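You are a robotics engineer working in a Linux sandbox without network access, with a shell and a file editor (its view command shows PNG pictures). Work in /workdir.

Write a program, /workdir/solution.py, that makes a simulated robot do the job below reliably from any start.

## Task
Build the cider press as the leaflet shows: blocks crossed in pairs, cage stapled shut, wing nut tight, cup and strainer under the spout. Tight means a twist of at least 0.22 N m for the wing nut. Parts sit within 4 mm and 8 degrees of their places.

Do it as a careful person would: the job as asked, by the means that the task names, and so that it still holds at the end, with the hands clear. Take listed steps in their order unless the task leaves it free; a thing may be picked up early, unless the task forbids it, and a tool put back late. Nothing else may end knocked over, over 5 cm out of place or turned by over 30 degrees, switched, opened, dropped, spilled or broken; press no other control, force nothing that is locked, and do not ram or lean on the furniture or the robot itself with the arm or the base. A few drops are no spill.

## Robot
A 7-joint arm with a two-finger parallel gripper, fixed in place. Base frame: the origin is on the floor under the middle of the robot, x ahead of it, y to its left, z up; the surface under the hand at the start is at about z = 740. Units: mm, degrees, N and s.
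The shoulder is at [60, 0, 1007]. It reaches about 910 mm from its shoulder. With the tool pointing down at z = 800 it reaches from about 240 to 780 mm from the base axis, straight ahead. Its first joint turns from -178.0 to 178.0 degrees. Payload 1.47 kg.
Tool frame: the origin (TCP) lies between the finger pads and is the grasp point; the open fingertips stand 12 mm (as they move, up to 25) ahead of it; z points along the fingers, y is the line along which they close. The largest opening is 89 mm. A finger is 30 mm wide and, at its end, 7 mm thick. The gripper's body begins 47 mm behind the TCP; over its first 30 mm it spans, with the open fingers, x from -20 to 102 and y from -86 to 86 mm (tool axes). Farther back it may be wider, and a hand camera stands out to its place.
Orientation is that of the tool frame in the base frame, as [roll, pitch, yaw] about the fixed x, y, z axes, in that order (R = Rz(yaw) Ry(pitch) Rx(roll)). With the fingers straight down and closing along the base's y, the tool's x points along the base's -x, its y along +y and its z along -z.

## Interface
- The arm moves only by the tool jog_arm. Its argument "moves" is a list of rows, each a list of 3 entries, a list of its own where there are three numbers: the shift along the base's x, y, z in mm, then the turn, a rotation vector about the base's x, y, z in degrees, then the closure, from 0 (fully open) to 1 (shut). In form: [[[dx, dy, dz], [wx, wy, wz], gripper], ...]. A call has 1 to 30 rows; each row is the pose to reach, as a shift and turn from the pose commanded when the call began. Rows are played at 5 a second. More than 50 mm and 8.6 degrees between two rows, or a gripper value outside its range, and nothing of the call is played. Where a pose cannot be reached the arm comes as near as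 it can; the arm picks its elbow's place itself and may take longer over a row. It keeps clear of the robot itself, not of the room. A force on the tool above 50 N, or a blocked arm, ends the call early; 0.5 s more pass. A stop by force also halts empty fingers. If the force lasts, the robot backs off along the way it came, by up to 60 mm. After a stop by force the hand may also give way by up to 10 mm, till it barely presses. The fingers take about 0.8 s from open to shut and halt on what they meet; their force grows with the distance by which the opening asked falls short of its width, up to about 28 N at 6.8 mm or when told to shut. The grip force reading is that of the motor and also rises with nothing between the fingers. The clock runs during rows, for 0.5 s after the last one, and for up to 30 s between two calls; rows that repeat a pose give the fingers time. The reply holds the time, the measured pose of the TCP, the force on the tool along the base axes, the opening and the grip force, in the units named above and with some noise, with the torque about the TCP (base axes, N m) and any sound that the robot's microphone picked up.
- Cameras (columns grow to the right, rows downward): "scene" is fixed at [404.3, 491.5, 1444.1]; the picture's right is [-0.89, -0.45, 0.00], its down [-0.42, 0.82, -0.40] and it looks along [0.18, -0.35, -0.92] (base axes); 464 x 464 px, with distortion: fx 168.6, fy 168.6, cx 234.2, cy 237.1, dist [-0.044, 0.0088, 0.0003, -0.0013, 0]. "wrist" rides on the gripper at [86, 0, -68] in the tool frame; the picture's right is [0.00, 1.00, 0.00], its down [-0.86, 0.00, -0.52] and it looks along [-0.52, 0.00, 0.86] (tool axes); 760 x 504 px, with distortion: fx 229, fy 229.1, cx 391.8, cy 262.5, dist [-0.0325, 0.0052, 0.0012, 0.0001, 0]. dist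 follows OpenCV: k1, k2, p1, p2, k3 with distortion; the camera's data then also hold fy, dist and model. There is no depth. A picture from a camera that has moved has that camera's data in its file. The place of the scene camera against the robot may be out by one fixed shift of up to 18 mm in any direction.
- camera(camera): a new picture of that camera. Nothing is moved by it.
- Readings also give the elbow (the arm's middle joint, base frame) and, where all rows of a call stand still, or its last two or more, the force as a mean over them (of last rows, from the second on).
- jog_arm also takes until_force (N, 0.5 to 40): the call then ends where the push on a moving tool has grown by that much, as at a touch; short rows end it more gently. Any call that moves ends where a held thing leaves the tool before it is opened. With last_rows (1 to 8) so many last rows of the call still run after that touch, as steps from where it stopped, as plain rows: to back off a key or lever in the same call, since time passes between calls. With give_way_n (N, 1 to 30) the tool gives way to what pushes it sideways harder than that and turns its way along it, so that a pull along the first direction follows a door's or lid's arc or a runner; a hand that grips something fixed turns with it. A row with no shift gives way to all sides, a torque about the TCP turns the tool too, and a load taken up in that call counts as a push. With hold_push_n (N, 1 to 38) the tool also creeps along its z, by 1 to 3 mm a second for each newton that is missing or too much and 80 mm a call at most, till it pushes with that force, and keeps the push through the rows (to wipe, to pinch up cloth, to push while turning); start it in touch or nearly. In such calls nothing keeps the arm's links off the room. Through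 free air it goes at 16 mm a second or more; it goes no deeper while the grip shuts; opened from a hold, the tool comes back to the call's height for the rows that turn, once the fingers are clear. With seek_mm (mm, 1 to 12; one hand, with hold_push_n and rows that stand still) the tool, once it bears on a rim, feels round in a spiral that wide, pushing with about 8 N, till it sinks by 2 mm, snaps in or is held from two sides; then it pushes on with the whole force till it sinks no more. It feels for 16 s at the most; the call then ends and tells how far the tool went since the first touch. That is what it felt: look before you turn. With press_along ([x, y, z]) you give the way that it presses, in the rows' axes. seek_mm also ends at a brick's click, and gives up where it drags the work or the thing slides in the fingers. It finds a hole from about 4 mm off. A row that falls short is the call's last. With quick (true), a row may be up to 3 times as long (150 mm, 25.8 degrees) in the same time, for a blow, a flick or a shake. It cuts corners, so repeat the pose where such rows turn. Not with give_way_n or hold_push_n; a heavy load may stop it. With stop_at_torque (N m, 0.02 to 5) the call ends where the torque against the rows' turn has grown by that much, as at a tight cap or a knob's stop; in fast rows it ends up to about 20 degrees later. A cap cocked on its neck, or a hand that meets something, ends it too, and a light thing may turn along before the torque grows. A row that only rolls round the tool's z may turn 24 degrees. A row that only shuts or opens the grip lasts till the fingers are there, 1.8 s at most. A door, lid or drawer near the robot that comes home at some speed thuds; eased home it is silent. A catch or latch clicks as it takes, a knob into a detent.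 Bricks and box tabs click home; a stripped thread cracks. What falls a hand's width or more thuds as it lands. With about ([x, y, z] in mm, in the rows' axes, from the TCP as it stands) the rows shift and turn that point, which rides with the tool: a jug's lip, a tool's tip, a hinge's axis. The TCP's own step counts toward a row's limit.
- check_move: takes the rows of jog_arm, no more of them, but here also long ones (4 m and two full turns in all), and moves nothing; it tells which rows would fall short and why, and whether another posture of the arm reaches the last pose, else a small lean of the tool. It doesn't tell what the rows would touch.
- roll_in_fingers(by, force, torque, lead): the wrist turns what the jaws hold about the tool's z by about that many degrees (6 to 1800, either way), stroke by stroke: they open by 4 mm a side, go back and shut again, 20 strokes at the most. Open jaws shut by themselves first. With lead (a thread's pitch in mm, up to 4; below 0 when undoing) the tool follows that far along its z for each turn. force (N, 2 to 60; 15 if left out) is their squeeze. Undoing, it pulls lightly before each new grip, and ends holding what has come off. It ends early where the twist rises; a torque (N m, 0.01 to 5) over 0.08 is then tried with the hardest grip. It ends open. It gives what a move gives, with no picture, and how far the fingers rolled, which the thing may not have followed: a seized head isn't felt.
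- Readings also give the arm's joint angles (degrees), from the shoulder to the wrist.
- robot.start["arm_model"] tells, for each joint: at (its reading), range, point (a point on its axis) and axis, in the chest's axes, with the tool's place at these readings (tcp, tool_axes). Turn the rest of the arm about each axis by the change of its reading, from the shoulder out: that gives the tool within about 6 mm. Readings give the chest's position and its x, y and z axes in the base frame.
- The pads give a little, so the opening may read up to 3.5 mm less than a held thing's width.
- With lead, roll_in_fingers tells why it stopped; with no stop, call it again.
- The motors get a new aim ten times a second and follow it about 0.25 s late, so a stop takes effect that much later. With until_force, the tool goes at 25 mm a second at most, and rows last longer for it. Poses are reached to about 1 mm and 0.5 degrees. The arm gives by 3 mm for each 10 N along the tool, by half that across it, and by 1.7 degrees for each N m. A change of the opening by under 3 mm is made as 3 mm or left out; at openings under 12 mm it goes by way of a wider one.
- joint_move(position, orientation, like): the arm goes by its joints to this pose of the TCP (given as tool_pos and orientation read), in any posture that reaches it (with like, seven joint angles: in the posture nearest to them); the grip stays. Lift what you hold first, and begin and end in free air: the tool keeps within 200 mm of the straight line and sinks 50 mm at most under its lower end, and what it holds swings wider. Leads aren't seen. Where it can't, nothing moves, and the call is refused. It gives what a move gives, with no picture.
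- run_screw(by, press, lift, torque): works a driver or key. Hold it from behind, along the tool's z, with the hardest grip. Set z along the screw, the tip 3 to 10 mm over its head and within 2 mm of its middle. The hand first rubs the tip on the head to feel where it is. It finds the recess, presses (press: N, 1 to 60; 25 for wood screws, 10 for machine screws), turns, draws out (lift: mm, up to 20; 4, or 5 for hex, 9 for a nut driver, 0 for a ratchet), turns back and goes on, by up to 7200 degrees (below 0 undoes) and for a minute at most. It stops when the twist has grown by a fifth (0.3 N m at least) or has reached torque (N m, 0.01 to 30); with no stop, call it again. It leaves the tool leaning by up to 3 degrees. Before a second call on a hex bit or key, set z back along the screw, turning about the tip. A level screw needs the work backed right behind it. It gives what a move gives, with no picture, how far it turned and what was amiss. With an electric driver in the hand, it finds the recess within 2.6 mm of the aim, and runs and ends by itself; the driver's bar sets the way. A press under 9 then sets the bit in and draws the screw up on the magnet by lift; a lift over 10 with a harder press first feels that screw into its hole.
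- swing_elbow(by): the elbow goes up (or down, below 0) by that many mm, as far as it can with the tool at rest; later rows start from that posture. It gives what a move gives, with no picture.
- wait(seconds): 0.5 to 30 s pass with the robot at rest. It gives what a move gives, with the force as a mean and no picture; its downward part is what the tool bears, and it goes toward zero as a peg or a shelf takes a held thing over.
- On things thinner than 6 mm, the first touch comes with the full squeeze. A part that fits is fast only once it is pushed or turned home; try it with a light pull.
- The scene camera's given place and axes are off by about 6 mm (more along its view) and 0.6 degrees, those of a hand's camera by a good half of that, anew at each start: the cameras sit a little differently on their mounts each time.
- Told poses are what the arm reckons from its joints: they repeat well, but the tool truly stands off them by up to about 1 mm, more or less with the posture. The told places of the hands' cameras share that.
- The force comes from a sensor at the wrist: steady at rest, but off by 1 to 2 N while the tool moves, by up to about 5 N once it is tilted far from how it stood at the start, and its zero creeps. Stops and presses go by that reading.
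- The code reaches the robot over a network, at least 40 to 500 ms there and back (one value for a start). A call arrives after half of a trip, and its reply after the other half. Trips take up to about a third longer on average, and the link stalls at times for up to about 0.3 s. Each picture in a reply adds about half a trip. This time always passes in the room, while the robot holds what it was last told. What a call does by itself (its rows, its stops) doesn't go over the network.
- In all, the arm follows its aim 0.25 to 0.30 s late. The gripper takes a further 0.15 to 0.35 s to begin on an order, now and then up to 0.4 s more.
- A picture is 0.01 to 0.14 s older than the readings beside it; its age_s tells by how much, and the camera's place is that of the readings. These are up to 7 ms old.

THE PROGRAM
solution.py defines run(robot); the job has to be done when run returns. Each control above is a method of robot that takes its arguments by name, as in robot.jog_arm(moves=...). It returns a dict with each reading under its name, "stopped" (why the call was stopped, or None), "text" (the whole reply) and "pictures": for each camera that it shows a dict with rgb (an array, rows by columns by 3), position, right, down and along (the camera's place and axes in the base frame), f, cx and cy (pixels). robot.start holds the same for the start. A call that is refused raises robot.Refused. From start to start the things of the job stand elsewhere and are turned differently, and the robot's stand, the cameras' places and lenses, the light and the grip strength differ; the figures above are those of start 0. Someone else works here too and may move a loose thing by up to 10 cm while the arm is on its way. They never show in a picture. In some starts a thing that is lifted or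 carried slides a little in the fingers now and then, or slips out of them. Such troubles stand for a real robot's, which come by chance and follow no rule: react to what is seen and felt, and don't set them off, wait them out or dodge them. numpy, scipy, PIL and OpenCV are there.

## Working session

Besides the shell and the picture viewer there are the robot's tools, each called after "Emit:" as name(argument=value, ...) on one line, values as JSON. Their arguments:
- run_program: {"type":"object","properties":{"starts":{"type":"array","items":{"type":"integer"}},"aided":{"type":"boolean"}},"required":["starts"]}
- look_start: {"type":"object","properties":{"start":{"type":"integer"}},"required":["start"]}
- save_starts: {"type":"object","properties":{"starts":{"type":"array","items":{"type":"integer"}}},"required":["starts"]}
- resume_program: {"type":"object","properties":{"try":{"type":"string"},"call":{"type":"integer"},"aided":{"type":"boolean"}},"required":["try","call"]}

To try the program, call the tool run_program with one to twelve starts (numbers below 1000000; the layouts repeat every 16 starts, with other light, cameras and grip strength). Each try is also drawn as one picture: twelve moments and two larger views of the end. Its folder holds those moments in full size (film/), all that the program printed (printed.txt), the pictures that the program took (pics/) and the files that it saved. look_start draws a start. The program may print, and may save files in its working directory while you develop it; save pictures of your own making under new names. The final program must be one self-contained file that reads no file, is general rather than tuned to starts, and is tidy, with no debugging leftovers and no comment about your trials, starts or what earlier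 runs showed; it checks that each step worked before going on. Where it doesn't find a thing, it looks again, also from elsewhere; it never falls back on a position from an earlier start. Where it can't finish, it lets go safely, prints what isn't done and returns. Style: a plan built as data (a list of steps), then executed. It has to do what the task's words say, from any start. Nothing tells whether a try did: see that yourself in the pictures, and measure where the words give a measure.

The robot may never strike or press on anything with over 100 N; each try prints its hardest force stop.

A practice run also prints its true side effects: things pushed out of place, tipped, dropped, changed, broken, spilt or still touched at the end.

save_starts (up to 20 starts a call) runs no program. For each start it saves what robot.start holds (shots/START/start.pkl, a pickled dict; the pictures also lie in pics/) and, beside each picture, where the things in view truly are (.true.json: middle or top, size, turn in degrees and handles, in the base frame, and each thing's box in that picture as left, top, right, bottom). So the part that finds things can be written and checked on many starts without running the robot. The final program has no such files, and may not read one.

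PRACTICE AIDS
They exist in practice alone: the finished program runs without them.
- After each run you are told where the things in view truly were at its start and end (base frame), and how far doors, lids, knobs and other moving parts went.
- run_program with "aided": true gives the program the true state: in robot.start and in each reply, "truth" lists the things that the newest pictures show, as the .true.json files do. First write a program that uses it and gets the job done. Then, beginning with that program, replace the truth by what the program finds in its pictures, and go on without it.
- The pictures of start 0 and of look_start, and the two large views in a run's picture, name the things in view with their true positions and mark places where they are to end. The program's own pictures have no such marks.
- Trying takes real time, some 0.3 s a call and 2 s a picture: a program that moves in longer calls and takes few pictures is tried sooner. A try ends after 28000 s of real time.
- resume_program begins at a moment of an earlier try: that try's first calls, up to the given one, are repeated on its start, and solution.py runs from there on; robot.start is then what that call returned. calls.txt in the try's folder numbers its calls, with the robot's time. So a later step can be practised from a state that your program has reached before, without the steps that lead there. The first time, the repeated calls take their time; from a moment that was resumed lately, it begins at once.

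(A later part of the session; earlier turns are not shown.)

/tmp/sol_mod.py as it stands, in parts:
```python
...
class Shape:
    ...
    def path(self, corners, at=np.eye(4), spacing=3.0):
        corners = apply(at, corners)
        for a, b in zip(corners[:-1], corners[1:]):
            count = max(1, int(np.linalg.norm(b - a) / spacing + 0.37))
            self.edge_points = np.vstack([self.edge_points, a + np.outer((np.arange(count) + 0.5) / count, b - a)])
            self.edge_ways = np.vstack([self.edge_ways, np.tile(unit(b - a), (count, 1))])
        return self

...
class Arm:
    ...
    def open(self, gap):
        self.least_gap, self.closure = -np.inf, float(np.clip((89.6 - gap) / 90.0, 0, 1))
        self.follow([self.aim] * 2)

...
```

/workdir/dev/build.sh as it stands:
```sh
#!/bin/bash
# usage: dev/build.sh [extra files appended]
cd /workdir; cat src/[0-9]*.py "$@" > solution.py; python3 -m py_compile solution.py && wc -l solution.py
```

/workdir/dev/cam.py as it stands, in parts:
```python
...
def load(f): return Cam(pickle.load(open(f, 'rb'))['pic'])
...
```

```bash
cd /workdir; bash dev/build.sh; rm -rf src_037; cp -r src src_037; cp solution.py solution_037.bak; awk 'length>120' solution.py | wc -l; grep -nE "open\(|pickle|truth|import " solution.py | grep -v "arm.open\|def open"; python3 -m pyflakes solution.py 2>/dev/null | head
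```

```text
2294 solution.py
0
9:from contextlib import suppress
10:from copy import copy
11:from dataclasses import dataclass, field, replace
12:from functools import cached_property, lru_cache
13:from itertools import cycle, dropwhile, islice, product
14:from operator import itemgetter
16:import cv2
17:import numpy as np
18:from scipy import fft, linalg
19:from scipy.spatial import ConvexHull
20:from scipy.spatial.transform import Rotation
```

Emit:
run_program(starts=[109,110,111,112,113,114,115,116,117,118,119,120])

```text
start 109: the program ran to its end; ended at 1543 s after 778 calls; force stops 0; side effects: none; picture: runs/037_start109/film.png
truly, at the start (base frame, mm): drain disc middle [250.0, 214.0, 752.0], turned 111.0 degrees; half-moon board middle [285.0, 417.0, 753.0], turned 101.0 degrees; half-moon board middle [422.0, 254.0, 753.0], turned 147.0 degrees; press block middle [264.0, 534.0, 750.0], turned 72.0 degrees; press block middle [445.0, 383.0, 750.0], turned 24.0 degrees; press block middle [415.0, 545.0, 750.0], turned -127.0 degrees; press block middle [562.0, 369.0, 750.0], turned 43.0 degrees; press block middle [655.0, 606.0, 750.0], turned -82.0 degrees; press block middle [581.0, 622.0, 750.0], turned 124.0 degrees; cage half middle [562.0, 132.0, 787.0], turned -178.0 degrees; cage half middle [499.0, -220.0, 787.0], turned -89.0 degrees; cage staple middle [268.0, -383.0, 746.0], turned -40.0 degrees; cage staple middle [531.0, -463.0, 746.0], turned 78.0 degrees; red pressure plate middle [367.0, -388.0, 749.0], turned 79.0 degrees; thrust washer middle [254.0, -463.0, 750.0], turned -119.0 degrees; juice cup middle [320.0, -174.0, 767.0], turned 148.0 degrees
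truly, at the end (base frame, mm): half-moon board middle [410.0, 6.0, 867.0], turned -90.0 degrees; press block middle [410.0, 11.0, 910.0], turned 180.0 degrees; press block middle [411.0, 68.0, 910.0], turned 0.0 degrees; press block middle [438.0, 40.0, 930.0], turned -90.0 degrees; press block middle [382.0, 41.0, 930.0], turned 90.0 degrees; cage half middle [410.0, -1.0, 891.0], turned -90.0 degrees; cage half middle [410.0, 81.0, 891.0], turned 90.0 degrees; cage staple middle [501.0, 40.0, 926.0], turned 89.0 degrees; cage staple middle [319.0, 39.0, 926.0], turned -90.0 degrees; red pressure plate middle [409.0, 39.0, 949.0], turned 67.0 degrees; thrust washer middle [409.0, 39.0, 960.0], turned -113.0 degrees; juice cup middle [410.0, -104.0, 783.0], turned -91.0 degrees; juice strainer middle [411.0, -92.0, 810.0], turned 92.0 degrees; wing nut middle [410.0, 40.0, 980.0], turned 57.0 degrees; staple holder middle [528.0, -370.0, 756.0], turned -90.0 degrees
block 6: the block isn't where it was seen
block 6: it slipped out of the fingers
staple 2: it slipped out of the fingers
staple 2: the staple has slid too far in the fingers
staple 2: it slipped out of the fingers
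the cider press is built

start 110: the program ran to its end; ended at 1197 s after 637 calls; force stops 0; side effects: none; picture: runs/037_start110/film.png
truly, at the start (base frame, mm): drain disc middle [352.0, 159.0, 752.0], turned -81.0 degrees; half-moon board middle [286.0, 303.0, 753.0], turned -83.0 degrees; half-moon board middle [568.0, 359.0, 753.0], turned 88.0 degrees; press block middle [432.0, 305.0, 750.0], turned 72.0 degrees; press block middle [352.0, 493.0, 750.0], turned 99.0 degrees; press block middle [257.0, 419.0, 750.0], turned -150.0 degrees; press block middle [433.0, 469.0, 750.0], turned 100.0 degrees; press block middle [662.0, 112.0, 750.0], turned -9.0 degrees; press block middle [723.0, 355.0, 750.0], turned -160.0 degrees; cage half middle [600.0, -78.0, 787.0], turned 23.0 degrees; cage half middle [388.0, -312.0, 787.0], turned -79.0 degrees; cage staple middle [537.0, -542.0, 746.0], turned -2.0 degrees; cage staple middle [419.0, -638.0, 746.0], turned 161.0 degrees; red pressure plate middle [398.0, -498.0, 749.0], turned 82.0 degrees; thrust washer middle [277.0, -560.0, 750.0], turned -61.0 degrees; juice cup middle [235.0, -83.0, 767.0], turned -166.0 degrees
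truly, at the end (base frame, mm): half-moon board middle [410.0, -27.0, 867.0], turned 90.0 degrees; half-moon board middle [411.0, -94.0, 867.0], turned -89.0 degrees; press block middle [410.0, -32.0, 910.0], turned 0.0 degrees; press block middle [411.0, -88.0, 910.0], turned 180.0 degrees; press block middle [383.0, -59.0, 930.0], turned 90.0 degrees; press block middle [438.0, -60.0, 930.0], turned 90.0 degrees; cage half middle [409.0, -101.0, 891.0], turned -90.0 degrees; cage half middle [410.0, -19.0, 891.0], turned 90.0 degrees; cage staple middle [500.0, -60.0, 926.0], turned 90.0 degrees; cage staple middle [318.0, -60.0, 926.0], turned -90.0 degrees; red pressure plate middle [410.0, -59.0, 949.0], turned 82.0 degrees; thrust washer middle [410.0, -61.0, 960.0], turned -68.0 degrees; juice cup middle [410.0, -204.0, 783.0], turned -90.0 degrees; juice strainer middle [410.0, -192.0, 810.0], turned -31.0 degrees; wing nut middle [410.0, -60.0, 980.0], turned -128.0 degrees; staple holder middle [529.0, -470.0, 756.0], turned -90.0 degrees
wing nut: the wing nut isn't where it was seen
the cider press is built

start 111: the program ran to its end; ended at 1286 s after 705 calls; force stops 1, the hardest at 181 N; side effects: none; picture: runs/037_start111/film.png
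truly, at the start (base frame, mm): drain disc middle [463.0, 191.0, 752.0], turned 109.0 degrees; half-moon board middle [469.0, 365.0, 753.0], turned 116.0 degrees; half-moon board middle [611.0, 278.0, 753.0], turned 168.0 degrees; press block middle [363.0, 405.0, 750.0], turned -92.0 degrees; press block middle [410.0, 514.0, 750.0], turned -144.0 degrees; press block middle [298.0, 527.0, 750.0], turned 96.0 degrees; press block middle [524.0, 518.0, 750.0], turned -120.0 degrees; press block middle [639.0, 422.0, 750.0], turned -96.0 degrees; press block middle [726.0, 457.0, 750.0], turned -21.0 degrees; cage half middle [726.0, 39.0, 787.0], turned 173.0 degrees; cage half middle [600.0, -272.0, 787.0], turned -90.0 degrees; cage staple middle [459.0, -556.0, 746.0], turned 62.0 degrees; cage staple middle [673.0, -168.0, 746.0], turned -134.0 degrees; red pressure plate middle [508.0, -388.0, 749.0], turned -65.0 degrees; thrust washer middle [461.0, -489.0, 750.0], turned -106.0 degrees; juice cup middle [371.0, -188.0, 767.0], turned 123.0 degrees
truly, at the end (base frame, mm): half-moon board middle [511.0, -45.0, 867.0], turned -90.0 degrees; press block middle [510.0, 18.0, 910.0], turned 180.0 degrees; press block middle [511.0, -38.0, 910.0], turned -180.0 degrees; press block middle [482.0, -11.0, 930.0], turned -89.0 degrees; press block middle [539.0, -11.0, 930.0], turned 91.0 degrees; cage half middle [509.0, -52.0, 891.0], turned -90.0 degrees; cage half middle [509.0, 31.0, 891.0], turned 90.0 degrees; cage staple middle [418.0, -11.0, 926.0], turned 90.0 degrees; cage staple middle [600.0, -10.0, 926.0], turned 90.0 degrees; red pressure plate middle [511.0, -11.0, 949.0], turned -67.0 degrees; thrust washer middle [510.0, -11.0, 960.0], turned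 178.0 degrees; juice cup middle [510.0, -154.0, 783.0], turned -90.0 degrees; juice strainer middle [510.0, -142.0, 810.0], turned -146.0 degrees; wing nut middle [510.0, -10.0, 980.0], turned 70.0 degrees; staple holder middle [630.0, -420.0, 756.0], turned -90.0 degrees; cider press leaflet middle [834.0, -333.0, 873.0], turned -88.0 degrees
staple 1: it slipped out of the fingers
staple 1: it slipped out of the fingers
washer: it slipped out of the fingers
washer: it slipped out of the fingers
the cider press is built

start 112: the program ran to its end; ended at 1101 s after 616 calls; force stops 0; side effects: none; picture: runs/037_start112/film.png
truly, at the start (base frame, mm): drain disc middle [372.0, 309.0, 752.0], turned -131.0 degrees; half-moon board middle [335.0, 476.0, 753.0], turned -71.0 degrees; half-moon board middle [620.0, 414.0, 753.0], turned -69.0 degrees; press block middle [312.0, 597.0, 750.0], turned -106.0 degrees; press block middle [610.0, 553.0, 750.0], turned 90.0 degrees; press block middle [532.0, 255.0, 750.0], turned 117.0 degrees; press block middle [480.0, 608.0, 750.0], turned -95.0 degrees; press block middle [556.0, 605.0, 750.0], turned -100.0 degrees; press block middle [421.0, 597.0, 750.0], turned -108.0 degrees; cage half middle [671.0, 176.0, 787.0], turned -32.0 degrees; cage half middle [502.0, -143.0, 787.0], turned -77.0 degrees; cage staple middle [622.0, 20.0, 746.0], turned -90.0 degrees; cage staple middle [422.0, -407.0, 746.0], turned 127.0 degrees; red pressure plate middle [371.0, -278.0, 749.0], turned 67.0 degrees; thrust washer middle [304.0, -382.0, 750.0], turned -106.0 degrees; juice cup middle [342.0, -155.0, 767.0], turned -73.0 degrees
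truly, at the end (base frame, mm): half-moon board middle [460.0, 56.0, 867.0], turned -91.0 degrees; press block middle [432.0, 90.0, 930.0], turned 90.0 degrees; press block middle [460.0, 62.0, 910.0], turned 180.0 degrees; press block middle [488.0, 90.0, 930.0], turned -90.0 degrees; press block middle [460.0, 118.0, 910.0], turned 180.0 degrees; cage half middle [461.0, 49.0, 891.0], turned -90.0 degrees; cage half middle [461.0, 132.0, 891.0], turned 90.0 degrees; cage staple middle [370.0, 90.0, 926.0], turned 90.0 degrees; cage staple middle [553.0, 91.0, 926.0], turned 90.0 degrees; red pressure plate middle [459.0, 89.0, 949.0], turned 67.0 degrees; thrust washer middle [460.0, 89.0, 960.0], turned -113.0 degrees; juice cup middle [460.0, -54.0, 783.0], turned -90.0 degrees; juice strainer middle [460.0, -43.0, 810.0], turned -74.0 degrees; wing nut middle [460.0, 90.0, 980.0], turned 60.0 degrees; staple holder middle [578.0, -320.0, 756.0], turned -89.0 degrees; cider press leaflet middle [774.0, -255.0, 873.0], turned -90.0 degrees
the cider press is built

start 113: the program ran to its end; ended at 1253 s after 667 calls; force stops 0; side effects: none; picture: runs/037_start113/film.png
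truly, at the start (base frame, mm): drain disc middle [272.0, 129.0, 752.0], turned -13.0 degrees; half-moon board middle [279.0, 286.0, 753.0], turned -88.0 degrees; half-moon board middle [463.0, 490.0, 753.0], turned 130.0 degrees; press block middle [482.0, 367.0, 750.0], turned -26.0 degrees; press block middle [295.0, 508.0, 750.0], turned -2.0 degrees; press block middle [276.0, 412.0, 750.0], turned -179.0 degrees; press block middle [519.0, 147.0, 750.0], turned -18.0 degrees; press block middle [706.0, 310.0, 750.0], turned -3.0 degrees; press block middle [707.0, 161.0, 750.0], turned -166.0 degrees; cage half middle [583.0, -61.0, 787.0], turned 7.0 degrees; cage half middle [343.0, -310.0, 787.0], turned 81.0 degrees; cage staple middle [397.0, -522.0, 746.0], turned -135.0 degrees; cage staple middle [565.0, -389.0, 746.0], turned 120.0 degrees; red pressure plate middle [527.0, -581.0, 749.0], turned 40.0 degrees; thrust washer middle [297.0, -582.0, 750.0], turned -121.0 degrees; juice cup middle [255.0, -135.0, 767.0], turned 142.0 degrees
truly, at the end (base frame, mm): half-moon board middle [411.0, -94.0, 867.0], turned -90.0 degrees; press block middle [410.0, -89.0, 910.0], turned -1.0 degrees; press block middle [411.0, -33.0, 910.0], turned -2.0 degrees; press block middle [437.0, -62.0, 930.0], turned -92.0 degrees; press block middle [381.0, -59.0, 930.0], turned 88.0 degrees; cage half middle [410.0, -18.0, 891.0], turned 90.0 degrees; cage half middle [409.0, -102.0, 891.0], turned -90.0 degrees; cage staple middle [500.0, -61.0, 926.0], turned 90.0 degrees; cage staple middle [318.0, -59.0, 926.0], turned -90.0 degrees; red pressure plate middle [409.0, -61.0, 948.0], turned 9.0 degrees; thrust washer middle [409.0, -61.0, 960.0], turned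 -123.0 degrees; juice cup middle [410.0, -203.0, 783.0], turned -90.0 degrees; juice strainer middle [410.0, -191.0, 810.0], turned 45.0 degrees; wing nut middle [410.0, -60.0, 980.0], turned 40.0 degrees; staple holder middle [530.0, -470.0, 756.0], turned -90.0 degrees
the cider press is built

start 114: the program ran to its end; ended at 1214 s after 666 calls; force stops 0; side effects: none; picture: runs/037_start114/film.png
truly, at the start (base frame, mm): drain disc middle [299.0, 283.0, 752.0], turned -154.0 degrees; half-moon board middle [494.0, 277.0, 753.0], turned 46.0 degrees; half-moon board middle [674.0, 545.0, 753.0], turned -151.0 degrees; press block middle [341.0, 470.0, 750.0], turned -89.0 degrees; press block middle [285.0, 547.0, 750.0], turned 83.0 degrees; press block middle [469.0, 466.0, 750.0], turned 153.0 degrees; press block middle [373.0, 656.0, 750.0], turned 32.0 degrees; press block middle [479.0, 567.0, 750.0], turned 4.0 degrees; press block middle [633.0, 378.0, 750.0], turned -175.0 degrees; cage half middle [683.0, 264.0, 787.0], turned 76.0 degrees; cage half middle [528.0, -160.0, 787.0], turned 109.0 degrees; cage staple middle [650.0, 35.0, 746.0], turned 141.0 degrees; cage staple middle [471.0, -403.0, 746.0], turned -178.0 degrees; red pressure plate middle [359.0, -312.0, 749.0], turned -178.0 degrees; thrust washer middle [389.0, -448.0, 750.0], turned -68.0 degrees; juice cup middle [319.0, 41.0, 767.0], turned 15.0 degrees
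truly, at the end (base frame, mm): half-moon board middle [461.0, 56.0, 867.0], turned -90.0 degrees; press block middle [463.0, 118.0, 910.0], turned 180.0 degrees; press block middle [488.0, 89.0, 930.0], turned 90.0 degrees; press block middle [432.0, 94.0, 930.0], turned -90.0 degrees; press block middle [461.0, 62.0, 910.0], turned 180.0 degrees; cage half middle [460.0, 49.0, 891.0], turned -91.0 degrees; cage half middle [461.0, 132.0, 891.0], turned 90.0 degrees; cage staple middle [370.0, 91.0, 926.0], turned 89.0 degrees; cage staple middle [551.0, 89.0, 926.0], turned 91.0 degrees; red pressure plate middle [460.0, 89.0, 949.0], turned -178.0 degrees; thrust washer middle [460.0, 89.0, 960.0], turned -68.0 degrees; juice cup middle [460.0, -53.0, 783.0], turned -90.0 degrees; juice strainer middle [461.0, -42.0, 810.0], turned -95.0 degrees; wing nut middle [460.0, 90.0, 980.0], turned 80.0 degrees; staple holder middle [580.0, -320.0, 756.0], turned -90.0 degrees
half-moon board 2: it slipped out of the fingers
block 5: the block isn't where it was seen
the cider press is built

start 115: the program ran to its end; ended at 1157 s after 629 calls; force stops 0; side effects: none; picture: runs/037_start115/film.png
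truly, at the start (base frame, mm): drain disc middle [293.0, 224.0, 752.0], turned 19.0 degrees; half-moon board middle [283.0, 392.0, 753.0], turned -94.0 degrees; half-moon board middle [471.0, 368.0, 753.0], turned 130.0 degrees; press block middle [247.0, 520.0, 750.0], turned -108.0 degrees; press block middle [303.0, 613.0, 750.0], turned -89.0 degrees; press block middle [345.0, 498.0, 750.0], turned -37.0 degrees; press block middle [591.0, 557.0, 750.0], turned 32.0 degrees; press block middle [503.0, 560.0, 750.0], turned -85.0 degrees; press block middle [687.0, 392.0, 750.0], turned 100.0 degrees; cage half middle [662.0, 184.0, 787.0], turned -25.0 degrees; cage half middle [494.0, -190.0, 787.0], turned -69.0 degrees; cage staple middle [238.0, -500.0, 746.0], turned 26.0 degrees; cage staple middle [421.0, -491.0, 746.0], turned 108.0 degrees; red pressure plate middle [402.0, -354.0, 749.0], turned 103.0 degrees; thrust washer middle [242.0, -435.0, 750.0], turned -119.0 degrees; juice cup middle [309.0, -224.0, 767.0], turned -138.0 degrees
truly, at the end (base frame, mm): half-moon board middle [411.0, 6.0, 867.0], turned -89.0 degrees; press block middle [409.0, 68.0, 910.0], turned 180.0 degrees; press block middle [439.0, 40.0, 930.0], turned 90.0 degrees; press block middle [411.0, 12.0, 910.0], turned 180.0 degrees; press block middle [382.0, 39.0, 930.0], turned 90.0 degrees; cage half middle [410.0, -1.0, 891.0], turned -90.0 degrees; cage half middle [410.0, 81.0, 891.0], turned 90.0 degrees; cage staple middle [501.0, 40.0, 926.0], turned 90.0 degrees; cage staple middle [319.0, 40.0, 926.0], turned 90.0 degrees; red pressure plate middle [409.0, 39.0, 949.0], turned 113.0 degrees; thrust washer middle [410.0, 39.0, 960.0], turned -113.0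 degrees; juice cup middle [410.0, -104.0, 783.0], turned -90.0 degrees; juice strainer middle [411.0, -91.0, 810.0], turned -5.0 degrees; wing nut middle [410.0, 40.0, 980.0], turned -130.0 degrees; staple holder middle [530.0, -370.0, 756.0], turned -90.0 degrees
the cider press is built

start 116: the program ran to its end; ended at 1363 s after 651 calls; force stops 0; side effects: none; picture: runs/037_start116/film.png
truly, at the start (base frame, mm): drain disc middle [323.0, 186.0, 752.0], turned -85.0 degrees; half-moon board middle [590.0, 499.0, 753.0], turned -72.0 degrees; half-moon board middle [478.0, 298.0, 753.0], turned -144.0 degrees; press block middle [339.0, 363.0, 750.0], turned -97.0 degrees; press block middle [291.0, 490.0, 750.0], turned -108.0 degrees; press block middle [374.0, 541.0, 750.0], turned -82.0 degrees; press block middle [424.0, 495.0, 750.0], turned -95.0 degrees; press block middle [658.0, 285.0, 750.0], turned -12.0 degrees; press block middle [805.0, 285.0, 750.0], turned 146.0 degrees; cage half middle [699.0, 31.0, 787.0], turned 87.0 degrees; cage half middle [594.0, -187.0, 787.0], turned -43.0 degrees; cage staple middle [470.0, -408.0, 746.0], turned -73.0 degrees; cage staple middle [479.0, -336.0, 746.0], turned 99.0 degrees; red pressure plate middle [291.0, -366.0, 749.0], turned 38.0 degrees; thrust washer middle [394.0, -364.0, 750.0], turned -100.0 degrees; juice cup middle [406.0, -219.0, 768.0], turned 83.0 degrees
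truly, at the end (base frame, mm): half-moon board middle [457.0, -42.0, 867.0], turned -91.0 degrees; press block middle [458.0, -36.0, 910.0], turned 180.0 degrees; press block middle [459.0, 19.0, 910.0], turned 179.0 degrees; press block middle [431.0, -8.0, 930.0], turned 89.0 degrees; press block middle [487.0, -9.0, 930.0], turned -91.0 degrees; cage half middle [459.0, -51.0, 891.0], turned -90.0 degrees; cage half middle [459.0, 32.0, 891.0], turned 90.0 degrees; cage staple middle [367.0, -10.0, 926.0], turned 90.0 degrees; cage staple middle [550.0, -10.0, 926.0], turned -90.0 degrees; red pressure plate middle [460.0, -10.0, 949.0], turned 38.0 degrees; thrust washer middle [460.0, -11.0, 960.0], turned -101.0 degrees; juice cup middle [461.0, -153.0, 783.0], turned -90.0 degrees; juice strainer middle [461.0, -142.0, 810.0], turned -159.0 degrees; wing nut middle [460.0, -10.0, 980.0], turned -114.0 degrees; washer peg middle [394.0, -364.0, 748.0], turned -100.0 degrees; staple holder middle [579.0, -420.0, 756.0], turned -90.0 degrees
half-moon board 1: the half-moon board isn't where it was seen
cage half 2: the cage half doesn't go into its place
the cider press is built

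start 117: the program ran to its end; ended at 1232 s after 685 calls; force stops 0; side effects: none; picture: runs/037_start117/film.png
truly, at the start (base frame, mm): drain disc middle [331.0, 29.0, 752.0], turned -87.0 degrees; half-moon board middle [347.0, 158.0, 753.0], turned -86.0 degrees; half-moon board middle [547.0, 174.0, 753.0], turned -90.0 degrees; press block middle [320.0, 281.0, 750.0], turned -141.0 degrees; press block middle [370.0, 372.0, 750.0], turned 13.0 degrees; press block middle [536.0, 95.0, 750.0], turned 172.0 degrees; press block middle [789.0, 85.0, 750.0], turned 28.0 degrees; press block middle [516.0, 274.0, 750.0], turned -73.0 degrees; press block middle [660.0, 368.0, 750.0], turned 107.0 degrees; cage half middle [661.0, -63.0, 787.0], turned 101.0 degrees; cage half middle [610.0, -253.0, 787.0], turned 155.0 degrees; cage staple middle [327.0, -443.0, 746.0], turned -2.0 degrees; cage staple middle [491.0, -663.0, 746.0], turned -25.0 degrees; red pressure plate middle [345.0, -540.0, 749.0], turned -115.0 degrees; thrust washer middle [455.0, -581.0, 750.0], turned -105.0 degrees; juice cup middle [518.0, -488.0, 767.0], turned -81.0 degrees
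truly, at the end (base frame, mm): half-moon board middle [461.0, -244.0, 867.0], turned -90.0 degrees; half-moon board middle [459.0, -176.0, 867.0], turned 89.0 degrees; press block middle [461.0, -238.0, 910.0], turned -180.0 degrees; press block middle [432.0, -213.0, 890.0], turned 90.0 degrees; press block middle [489.0, -210.0, 930.0], turned -90.0 degrees; press block middle [461.0, -183.0, 910.0], turned 0.0 degrees; press block middle [432.0, -210.0, 930.0], turned -90.0 degrees; cage half middle [460.0, -169.0, 891.0], turned 90.0 degrees; cage half middle [460.0, -252.0, 891.0], turned -90.0 degrees; cage staple middle [551.0, -211.0, 926.0], turned 90.0 degrees; cage staple middle [370.0, -211.0, 926.0], turned -90.0 degrees; red pressure plate middle [460.0, -210.0, 949.0], turned -113.0 degrees; thrust washer middle [460.0, -211.0, 960.0], turned -114.0 degrees; juice cup middle [460.0, -353.0, 783.0], turned -91.0 degrees; juice strainer middle [461.0, -342.0, 810.0], turned -45.0 degrees; wing nut middle [460.0, -210.0, 980.0], turned -128.0 degrees
block 5: it slipped out of the fingers
strainer: it slipped out of the fingers
the cider press is built

start 118: the program ran to its end; ended at 1213 s after 629 calls; force stops 0; side effects: none; picture: runs/037_start118/film.png
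truly, at the start (base frame, mm): drain disc middle [356.0, 100.0, 752.0], turned -17.0 degrees; half-moon board middle [490.0, 450.0, 753.0], turned 85.0 degrees; half-moon board middle [335.0, 284.0, 753.0], turned -163.0 degrees; press block middle [290.0, 434.0, 750.0], turned 75.0 degrees; press block middle [370.0, 475.0, 750.0], turned -87.0 degrees; press block middle [525.0, 326.0, 750.0], turned 165.0 degrees; press block middle [568.0, 168.0, 750.0], turned 162.0 degrees; press block middle [629.0, 470.0, 750.0], turned -82.0 degrees; press block middle [699.0, 198.0, 750.0], turned -172.0 degrees; cage half middle [628.0, 15.0, 787.0], turned -109.0 degrees; cage half middle [510.0, -352.0, 787.0], turned -90.0 degrees; cage staple middle [338.0, -449.0, 746.0], turned 124.0 degrees; cage staple middle [316.0, -692.0, 746.0], turned -132.0 degrees; red pressure plate middle [447.0, -479.0, 749.0], turned -83.0 degrees; thrust washer middle [366.0, -616.0, 750.0], turned -53.0 degrees; juice cup middle [306.0, -273.0, 767.0], turned 0.0 degrees
truly, at the end (base frame, mm): half-moon board middle [461.0, -145.0, 867.0], turned -90.0 degrees; press block middle [460.0, -139.0, 910.0], turned -180.0 degrees; press block middle [461.0, -82.0, 910.0], turned 180.0 degrees; press block middle [489.0, -110.0, 930.0], turned 90.0 degrees; press block middle [432.0, -110.0, 930.0], turned 90.0 degrees; cage half middle [460.0, -69.0, 891.0], turned 90.0 degrees; cage half middle [460.0, -152.0, 891.0], turned -90.0 degrees; cage staple middle [550.0, -111.0, 926.0], turned -90.0 degrees; cage staple middle [369.0, -111.0, 926.0], turned -91.0 degrees; red pressure plate middle [459.0, -109.0, 949.0], turned -82.0 degrees; thrust washer middle [459.0, -111.0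, 960.0], turned -54.0 degrees; juice cup middle [460.0, -254.0, 783.0], turned -90.0 degrees; juice strainer middle [460.0, -242.0, 810.0], turned -10.0 degrees; wing nut middle [460.0, -110.0, 980.0], turned -113.0 degrees; staple holder middle [580.0, -520.0, 756.0], turned -90.0 degrees
half-moon board 1: the half-moon board isn't where it was seen
staple 2: the staple has slid too far in the fingers
cup: it slipped out of the fingers
the cider press is built

start 119: the program ran to its end; ended at 1288 s after 652 calls; force stops 0; side effects: none; picture: runs/037_start119/film.png
truly, at the start (base frame, mm): drain disc middle [266.0, 214.0, 752.0], turned 120.0 degrees; half-moon board middle [312.0, 388.0, 753.0], turned -74.0 degrees; half-moon board middle [730.0, 509.0, 753.0], turned 49.0 degrees; press block middle [462.0, 346.0, 750.0], turned -11.0 degrees; press block middle [223.0, 504.0, 750.0], turned -90.0 degrees; press block middle [441.0, 209.0, 750.0], turned -3.0 degrees; press block middle [301.0, 607.0, 750.0], turned -78.0 degrees; press block middle [578.0, 580.0, 750.0], turned -121.0 degrees; press block middle [702.0, 270.0, 750.0], turned 133.0 degrees; cage half middle [629.0, 83.0, 787.0], turned -10.0 degrees; cage half middle [455.0, -199.0, 787.0], turned 82.0 degrees; cage staple middle [382.0, -447.0, 746.0], turned -173.0 degrees; cage staple middle [552.0, -103.0, 746.0], turned 143.0 degrees; red pressure plate middle [412.0, -317.0, 749.0], turned -81.0 degrees; thrust washer middle [228.0, -466.0, 750.0], turned -81.0 degrees; juice cup middle [263.0, -43.0, 767.0], turned 77.0 degrees
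truly, at the end (base frame, mm): half-moon board middle [411.0, 73.0, 867.0], turned 90.0 degrees; half-moon board middle [411.0, 5.0, 867.0], turned -89.0 degrees; press block middle [411.0, 68.0, 910.0], turned -179.0 degrees; press block middle [412.0, 11.0, 910.0], turned 0.0 degrees; press block middle [438.0, 40.0, 930.0], turned -90.0 degrees; press block middle [382.0, 39.0, 930.0], turned -90.0 degrees; cage half middle [411.0, -2.0, 891.0], turned -90.0 degrees; cage half middle [411.0, 82.0, 891.0], turned 90.0 degrees; cage staple middle [321.0, 39.0, 926.0], turned 90.0 degrees; cage staple middle [502.0, 40.0, 926.0], turned 90.0 degrees; red pressure plate middle [410.0, 39.0, 949.0], turned -81.0 degrees; thrust washer middle [410.0, 40.0, 960.0], turned -81.0 degrees; juice cup middle [410.0, -104.0, 783.0], turned -90.0 degrees; juice strainer middle [410.0, -93.0, 810.0], turned 179.0 degrees; wing nut middle [410.0, 40.0, 980.0], turned -128.0 degrees; staple holder middle [530.0, -370.0, 756.0], turned -90.0 degrees
strainer: the strainer isn't where it was seen
the cider press is built

start 120: the program ran to its end; ended at 1233 s after 633 calls; force stops 0; side effects: none; picture: runs/037_start120/film.png
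truly, at the start (base frame, mm): drain disc middle [332.0, 183.0, 752.0], turned -93.0 degrees; half-moon board middle [350.0, 306.0, 753.0], turned -90.0 degrees; half-moon board middle [525.0, 257.0, 753.0], turned -94.0 degrees; press block middle [306.0, 399.0, 750.0], turned -179.0 degrees; press block middle [375.0, 492.0, 750.0], turned -105.0 degrees; press block middle [636.0, 436.0, 750.0], turned 84.0 degrees; press block middle [496.0, 476.0, 750.0], turned -45.0 degrees; press block middle [796.0, 154.0, 750.0], turned -147.0 degrees; press block middle [535.0, 380.0, 750.0], turned 178.0 degrees; cage half middle [534.0, 130.0, 787.0], turned 76.0 degrees; cage half middle [633.0, -54.0, 787.0], turned 24.0 degrees; cage staple middle [437.0, -563.0, 746.0], turned 9.0 degrees; cage staple middle [533.0, -352.0, 746.0], turned -107.0 degrees; red pressure plate middle [329.0, -409.0, 749.0], turned 97.0 degrees; thrust washer middle [313.0, -525.0, 750.0], turned -59.0 degrees; juice cup middle [342.0, -270.0, 767.0], turned 79.0 degrees
truly, at the end (base frame, mm): half-moon board middle [460.0, -95.0, 867.0], turned -89.0 degrees; press block middle [432.0, -61.0, 890.0], turned 90.0 degrees; press block middle [432.0, -60.0, 930.0], turned -90.0 degrees; press block middle [460.0, -88.0, 910.0], turned 1.0 degrees; press block middle [488.0, -60.0, 930.0], turned 91.0 degrees; press block middle [460.0, -32.0, 910.0], turned -180.0 degrees; cage half middle [459.0, -18.0, 891.0], turned 90.0 degrees; cage half middle [459.0, -102.0, 891.0], turned -90.0 degrees; cage staple middle [367.0, -60.0, 926.0], turned -90.0 degrees; cage staple middle [549.0, -60.0, 926.0], turned -90.0 degrees; red pressure plate middle [460.0, -61.0, 949.0], turned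 98.0 degrees; thrust washer middle [460.0, -61.0, 960.0], turned -60.0 degrees; juice cup middle [461.0, -203.0, 783.0], turned -90.0 degrees; juice strainer middle [460.0, -193.0, 810.0], turned -5.0 degrees; wing nut middle [460.0, -60.0, 980.0], turned -130.0 degrees; staple holder middle [580.0, -470.0, 756.0], turned -90.0 degrees
the cider press is built
```

```bash
cd /workdir; grep -vE "^[0-9]+ [0-9.]+ s (jog_arm|camera|joint_move|swing_elbow)$" runs/037_start111/calls.txt | head -30; ls runs/037_start111 runs/037_start111/film; ls runs/037_start111/pics | wc -l; cat src/40_arm.py
```

```text
runs/037_start111:
calls.txt
film
film.png
pics
printed.txt
solution.py

runs/037_start111/film:
00_0s.png
01_41s.png
02_103s.png
03_152s.png
04_218s.png
05_308s.png
06_428s.png
07_609s.png
08_840s.png
09_985s.png
10_1153s.png
11_1286s.png
328


# ------------------------------------------------------------------- the arm

class Setback(Exception):
    """A try went wrong in a way that another try may mend."""


class Slip(Setback):
    """What the fingers held has left them."""


def pose_of(reading):
    pose = shift(*reading["tool_pos"])
    pose[:3, :3] = Rotation.from_euler("xyz", reading["orientation"], degrees=True).as_matrix()
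    return pose


class Joints:
    """The arm's kinematics, for many postures at a time."""

    def __init__(self, start):
        model = start["arm_model"]
        chest = shift(*start["chest position"])
        chest[:3, :3] = Rotation.from_matrix(np.array(start["chest axes"], float).T).as_matrix()
        self.at, self.limits = np.array(model["at"], float), np.array(model["range"], float)
        self.points, self.axes = apply(chest, model["point"]), unit(np.array(model["axis"]) @ chest[:3, :3].T)
        self.tool = shift(*model["tcp"])
        self.tool[:3, :3] = Rotation.from_matrix(np.array(model["tool_axes"], float).T).as_matrix()
        self.tool = chest @ self.tool
        self.shoulder = self.points[0]

    def forward(self, angles):
        """The tool's poses, and a point on and the direction of each joint's axis."""
        chain = np.tile(np.eye(4), (len(angles), 1, 1))
        points, axes = np.zeros((2, len(angles), 7, 3))
        for joint, (point, axis) in enumerate(zip(self.points, self.axes)):
            points[:, joint] = chain[:, :3, :3] @ point + chain[:, :3, 3]
            axes[:, joint] = chain[:, :3, :3] @ axis
            link = np.tile(np.eye(4), (len(angles), 1, 1))
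            link[:, :3, :3] = Rotation.from_rotvec(np.outer(angles[:, joint] - self.at[joint], axis),
                                                   degrees=True).as_matrix()
            link[:, :3, 3] = point - link[:, :3, :3] @ point
            chain = chain @ link
        return chain @ self.tool, points, axes

    def solve(self, poses, near=None):
        """Postures for these poses, with the elbow up or near given ones, and which of them reach."""
        poses = np.asarray(poses)
        out = poses[:, :3, 3] - self.shoulder
        heading = np.degrees(np.arctan2(out[:, 1], out[:, 0]))
        angles = np.tile([0.0, 15, 0, 100, 0, 65, 0], (len(poses), 1))
        angles[:, 0] = heading
        angles[:, 6] = wrap(heading - np.degrees(np.arctan2(-poses[:, 0, 1], poses[:, 1, 1])) - 180)
        if near is not None:
            angles = np.array(near, float)
        low, high = self.limits[:, 0] + 4, self.limits[:, 1] - 4
        low[3], low[6], high[6] = 34.0, -400.0, 400.0
        freedom = np.array([1, 1, 0.04, 1, 1, 1, 1])
        for _ in range(30):
            tools, points, axes = self.forward(angles)
            spin = Rotation.from_matrix(poses[:, :3, :3] @ tools[:, :3, :3].transpose(0, 2, 1)).as_rotvec()
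            miss = np.c_[poses[:, :3, 3] - tools[:, :3, 3], 300 * spin]
            if np.abs(miss).max() < 0.05:
                break
            rates = np.concatenate([np.cross(axes, tools[:, None, :3, 3] - points), 300 * axes], 2) * freedom[:, None]
            pull = np.linalg.solve(rates.transpose(0, 2, 1) @ rates + 30 * np.eye(6), miss[..., None])
            step = np.degrees((rates @ pull)[..., 0]) * freedom
            angles = np.clip(angles + step * np.minimum(1, 25 / (np.abs(step).max(1, keepdims=True) + 1e-9)), low, high)
        if near is None:
            angles[:, 6] = wrap(angles[:, 6])
        return angles, (np.abs(miss).max(1) < 0.6) & (np.abs(angles[:, 6]) < self.limits[6, 1] - 10)

    @staticmethod
    def strain(angles):
        """How awkward postures are: stretched, folded, the elbow far back, the wrist far round or nearly straight."""
        def beyond(value, limit, scale):
            return (np.maximum(value - limit, 0) / scale) ** 2
        return (beyond(-angles[:, 3], -50, 10) + beyond(angles[:, 3], 160, 8) + beyond(np.abs(angles[:, 6]), 110, 40)
                + beyond(np.abs(angles[:, 4]), 35, 30) + beyond(np.abs(angles[:, 2]), 3, 10)
                + beyond(-angles[:, 1], 34, 3) * (angles[:, 0] < -12))

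    def links(self, angles, swaying=False):
        """Points along forearm and wrist; the links lie within 55 mm of them.

        In a long run of rows the elbow sways, and the straighter the wrist, the farther it then goes round the tool.
        """
        _, points, axes = self.forward(angles)
        elbow, wrist, flange, tool = points[:, 3], points[:, 5], points[:, 6], axes[:, 6]
        behind, stray = wrist - 200 * axes[:, 4], np.interp(np.abs(angles[:, 5:6]), (20, 35, 60), (155, 50, 20))
        forearm = [*np.linspace(elbow, behind, 3), *np.linspace(behind, wrist, 5)[1:],
                   *(point + side * axes[:, 3] for point in np.linspace(elbow, behind, 4) for side in (-45, 45))]
        spine = [flange - 50 * tool, flange - 110 * tool]
        for share in np.linspace(-1, 1, 7) if swaying else (0,):
            sway = Rotation.from_rotvec(share * 35 * unit(wrist - self.shoulder), degrees=True)
            spin = Rotation.from_rotvec(share * stray * tool, degrees=True)
            middle, aside = flange + spin.apply(wrist - flange), 30 * spin.apply(axes[:, 5])
            spine += [wrist + sway.apply(point - wrist) for point in forearm]
            spine += [middle + aside, middle - aside, middle + (behind - wrist) / 3]
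        return np.stack(spine, 1)


class Arm:
    """Moves the robot and takes the hand camera's pictures. Its poses are those that agree with the camera's data."""

    def __init__(self, robot):
        self.robot, self.reading, self.joints = robot, robot.start, Joints(robot.start)
        self.closure, self.aim = 0.0, pose_of(robot.start)
        self.mount = self.told_mount = inverse(self.aim) @ told_camera(robot.start["pictures"]["wrist"])
        self.offset = np.zeros(3)       # from the tool's place as it is read to that by the last picture's data
        self.sightings = []             # the tool's axes and that offset, picture by picture
        self.least_gap = -np.inf        # while the fingers hold something they stay wider than this

    @property
    def pose(self):
        return shift(*self.offset) @ pose_of(self.reading)

    @property
    def gap(self):
        return self.reading["finger_gap"]

    @property
    def angles(self):
        return np.array(self.reading["joint angles"], float)

    @property
    def turned_over(self):
        """Whether the shoulder or the wrist has gone over to its other way of reaching a pose."""
        return abs(self.angles[2]) > 80 or abs(self.angles[4]) > 115

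    @property
    def twist(self):
        """The torque against a clockwise turn of the tool, seen from above."""
        return self.reading["torque"][2]

    def view_of(self, picture):
        tool = told_camera(picture) @ inverse(self.told_mount)
        self.offset = tool[:3, 3] - self.reading["tool_pos"]
        self.sightings.append((tool[:3, :3], self.offset))
        return View(picture, tool, self.mount, self.gap)

    def look(self):
        return self.view_of(self.robot.camera(camera="wrist")["pictures"]["wrist"])

    def centre_tool(self, views):
        """Counts the part of the offset that turns with the tool as a part of the camera's place on it."""
        rows = np.vstack([np.c_[axes, np.eye(3)] for axes, _ in self.sightings] + [0.5 * np.eye(6)[2]])
        error = np.linalg.lstsq(rows, np.append([offset for _, offset in self.sightings], 0), rcond=None)[0][:3]
        self.mount, self.told_mount = shift(*error) @ self.mount, shift(*error) @ self.told_mount
        self.offset, self.sightings = self.offset - self.pose[:3, :3] @ error, []
        for view in views:
            view.tool, view.mount = view.tool @ shift(*-error), self.mount

    def rebase(self):
        """Reckons the next moves from where the tool is, not from where it was sent."""
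        self.aim = self.pose

    def arrived(self, reading, goal):
        """Takes in the reply to a move, and tells whether the tool is at its goal."""
        self.reading = reading
        there = not reading["stopped"] and apart(goal, self.pose)[0] < 8
        self.aim = goal if there else self.pose
        if self.gap < self.least_gap:
            self.least_gap = -np.inf
            raise Slip("it slipped out of the fingers")
        return there

    def follow(self, poses, **guards):
        """Plays poses as rows. Tells whether all of them were played."""
        for first in range(0, len(poses), 30):
            batch = poses[first:first + 30]
            rows = [[*(part.tolist() for part in between(self.aim, pose)), self.closure] for pose in batch]
            if not self.arrived(self.robot.jog_arm(moves=rows, **guards), batch[-1]):
                return False
        return True

    def line(self, *goals, step=35.0, settle=1, **guards):
        """Goes straight from goal to goal, in rows of that length, and stays at the last for some rows."""
        poses = [pose for leg in zip((self.aim, *goals), goals) for pose in steps_to(*leg, step, 7.0)]
        return self.follow(poses + poses[-1:] * settle, **guards)

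    def roll(self, angle, step, rise=0.0, **guards):
        """Turns the upright tool about itself, in rows of that angle. Tells whether all of them were played."""
        count = int(np.ceil(abs(angle) / step))
        return self.follow([moved(self.aim, rise * share * UP, angle * share * UP)
                            for share in np.arange(1, count + 1) / count], **guards)

    def swing(self, pose, angles=None):
        """Goes to a pose by the joints. Tells whether it got there."""
        angles = self.joints.solve([pose])[0][0] if angles is None else angles
        orientation = Rotation.from_matrix(pose[:3, :3]).as_euler("xyz", degrees=True)
        try:
            reading = self.robot.joint_move(position=(pose[:3, 3] - self.offset).tolist(),
                                            orientation=orientation.tolist(), like=angles.tolist())
        except self.robot.Refused:
            return False
        return self.arrived(reading, pose)

    def raise_elbow(self):
        """Brings the elbow back up if it has wandered to one side."""
        if abs(self.angles[2]) > 12:
            with suppress(self.robot.Refused):
                self.arrived(self.robot.swing_elbow(by=60), self.aim)

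    def open(self, gap):
        self.least_gap, self.closure = -np.inf, float(np.clip((89.6 - gap) / 90.0, 0, 1))
        self.follow([self.aim] * 2)

    def shut(self, width):
        """Shuts the jaws, and tells whether they hold something of that width."""
        self.closure = 1.0
        self.follow([self.aim] * 3)
        holding = width - 5 < self.gap < width + 4
        self.least_gap = max(self.gap - 6, self.gap / 2) if holding else -np.inf
        return holding
```

View /workdir/runs/037_start111/film.png

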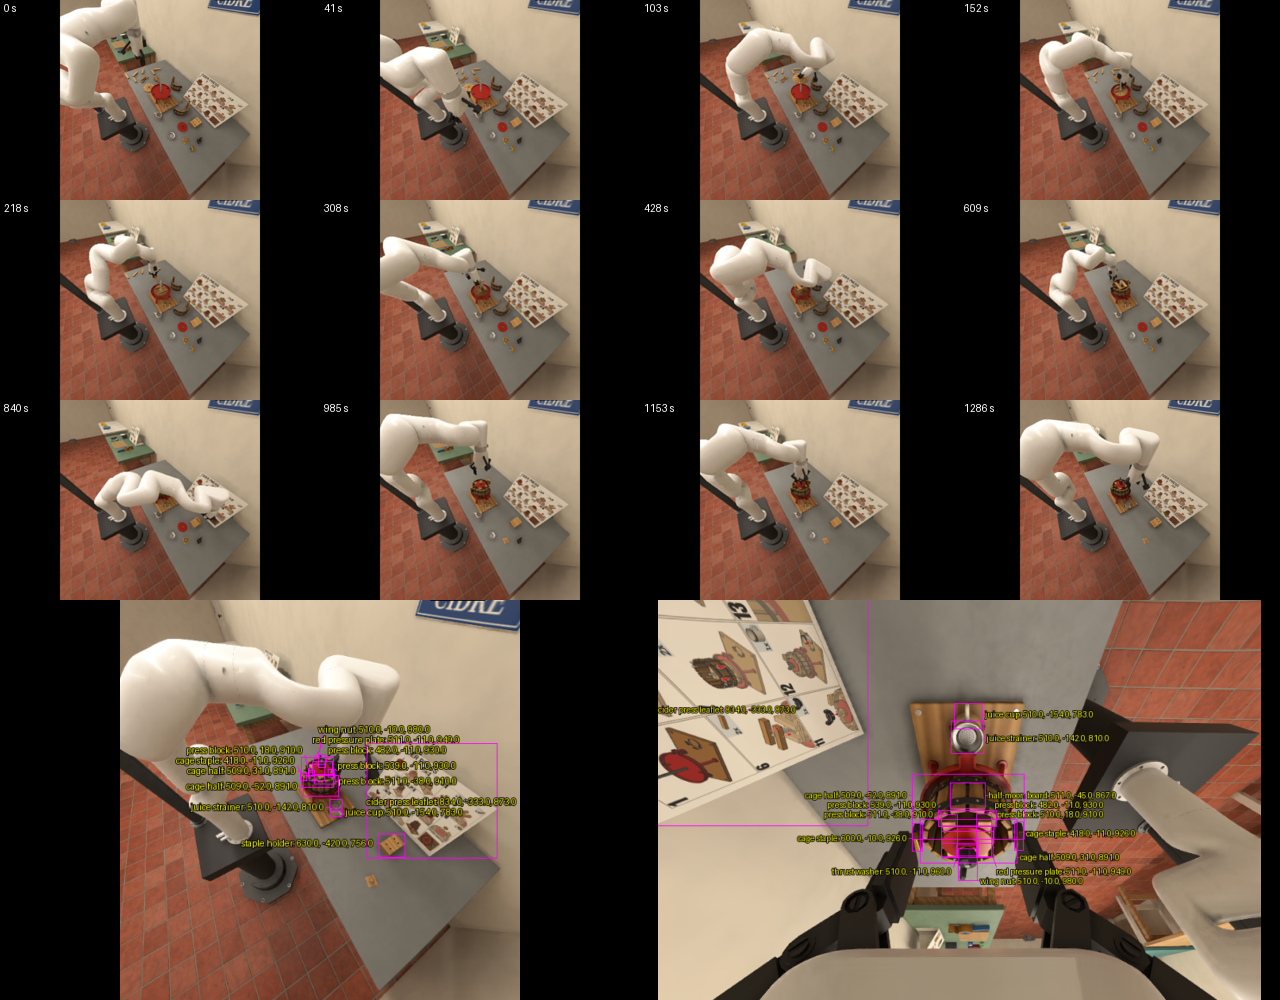

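```bash
cd /workdir; ls runs/037_start111/pics | head -4; cat runs/037_start111/pics/$(ls runs/037_start111/pics | grep json | sed -n 5p) | head -c 900; echo; python3 - <<'EOF'
import json,glob,os,numpy as np
calls={int(l.split()[0]):(float(l.split()[1]),l.split()[3]) for l in open('/workdir/runs/037_start111/calls.txt') if l[0].isdigit()}
pics={}
for f in glob.glob('/workdir/runs/037_start111/pics/*wrist.json'):
    pics[int(os.path.basename(f).split('_')[0])]=json.load(open(f))
print(len(pics),sorted(pics)[:20])
EOF
```

```text
000_scene.json
000_scene.png
000_wrist.json
000_wrist.png
{"position": [508.2, -41.2, 1176.1], "right": [0.9889, 0.1485, 0.0014], "down": [0.1464, -0.9759, 0.1618], "along": [0.0254, -0.1598, -0.9868], "f": 229.0, "cx": 391.8, "cy": 262.5, "fy": 229.1, "dist": [-0.0325, 0.0052, 0.0012, 0.0001, 0], "model": "radial", "age_s": 0.09}
163 [0, 3, 5, 7, 10, 12, 15, 17, 20, 22, 24, 27, 29, 31, 34, 37, 44, 53, 56, 63]
```

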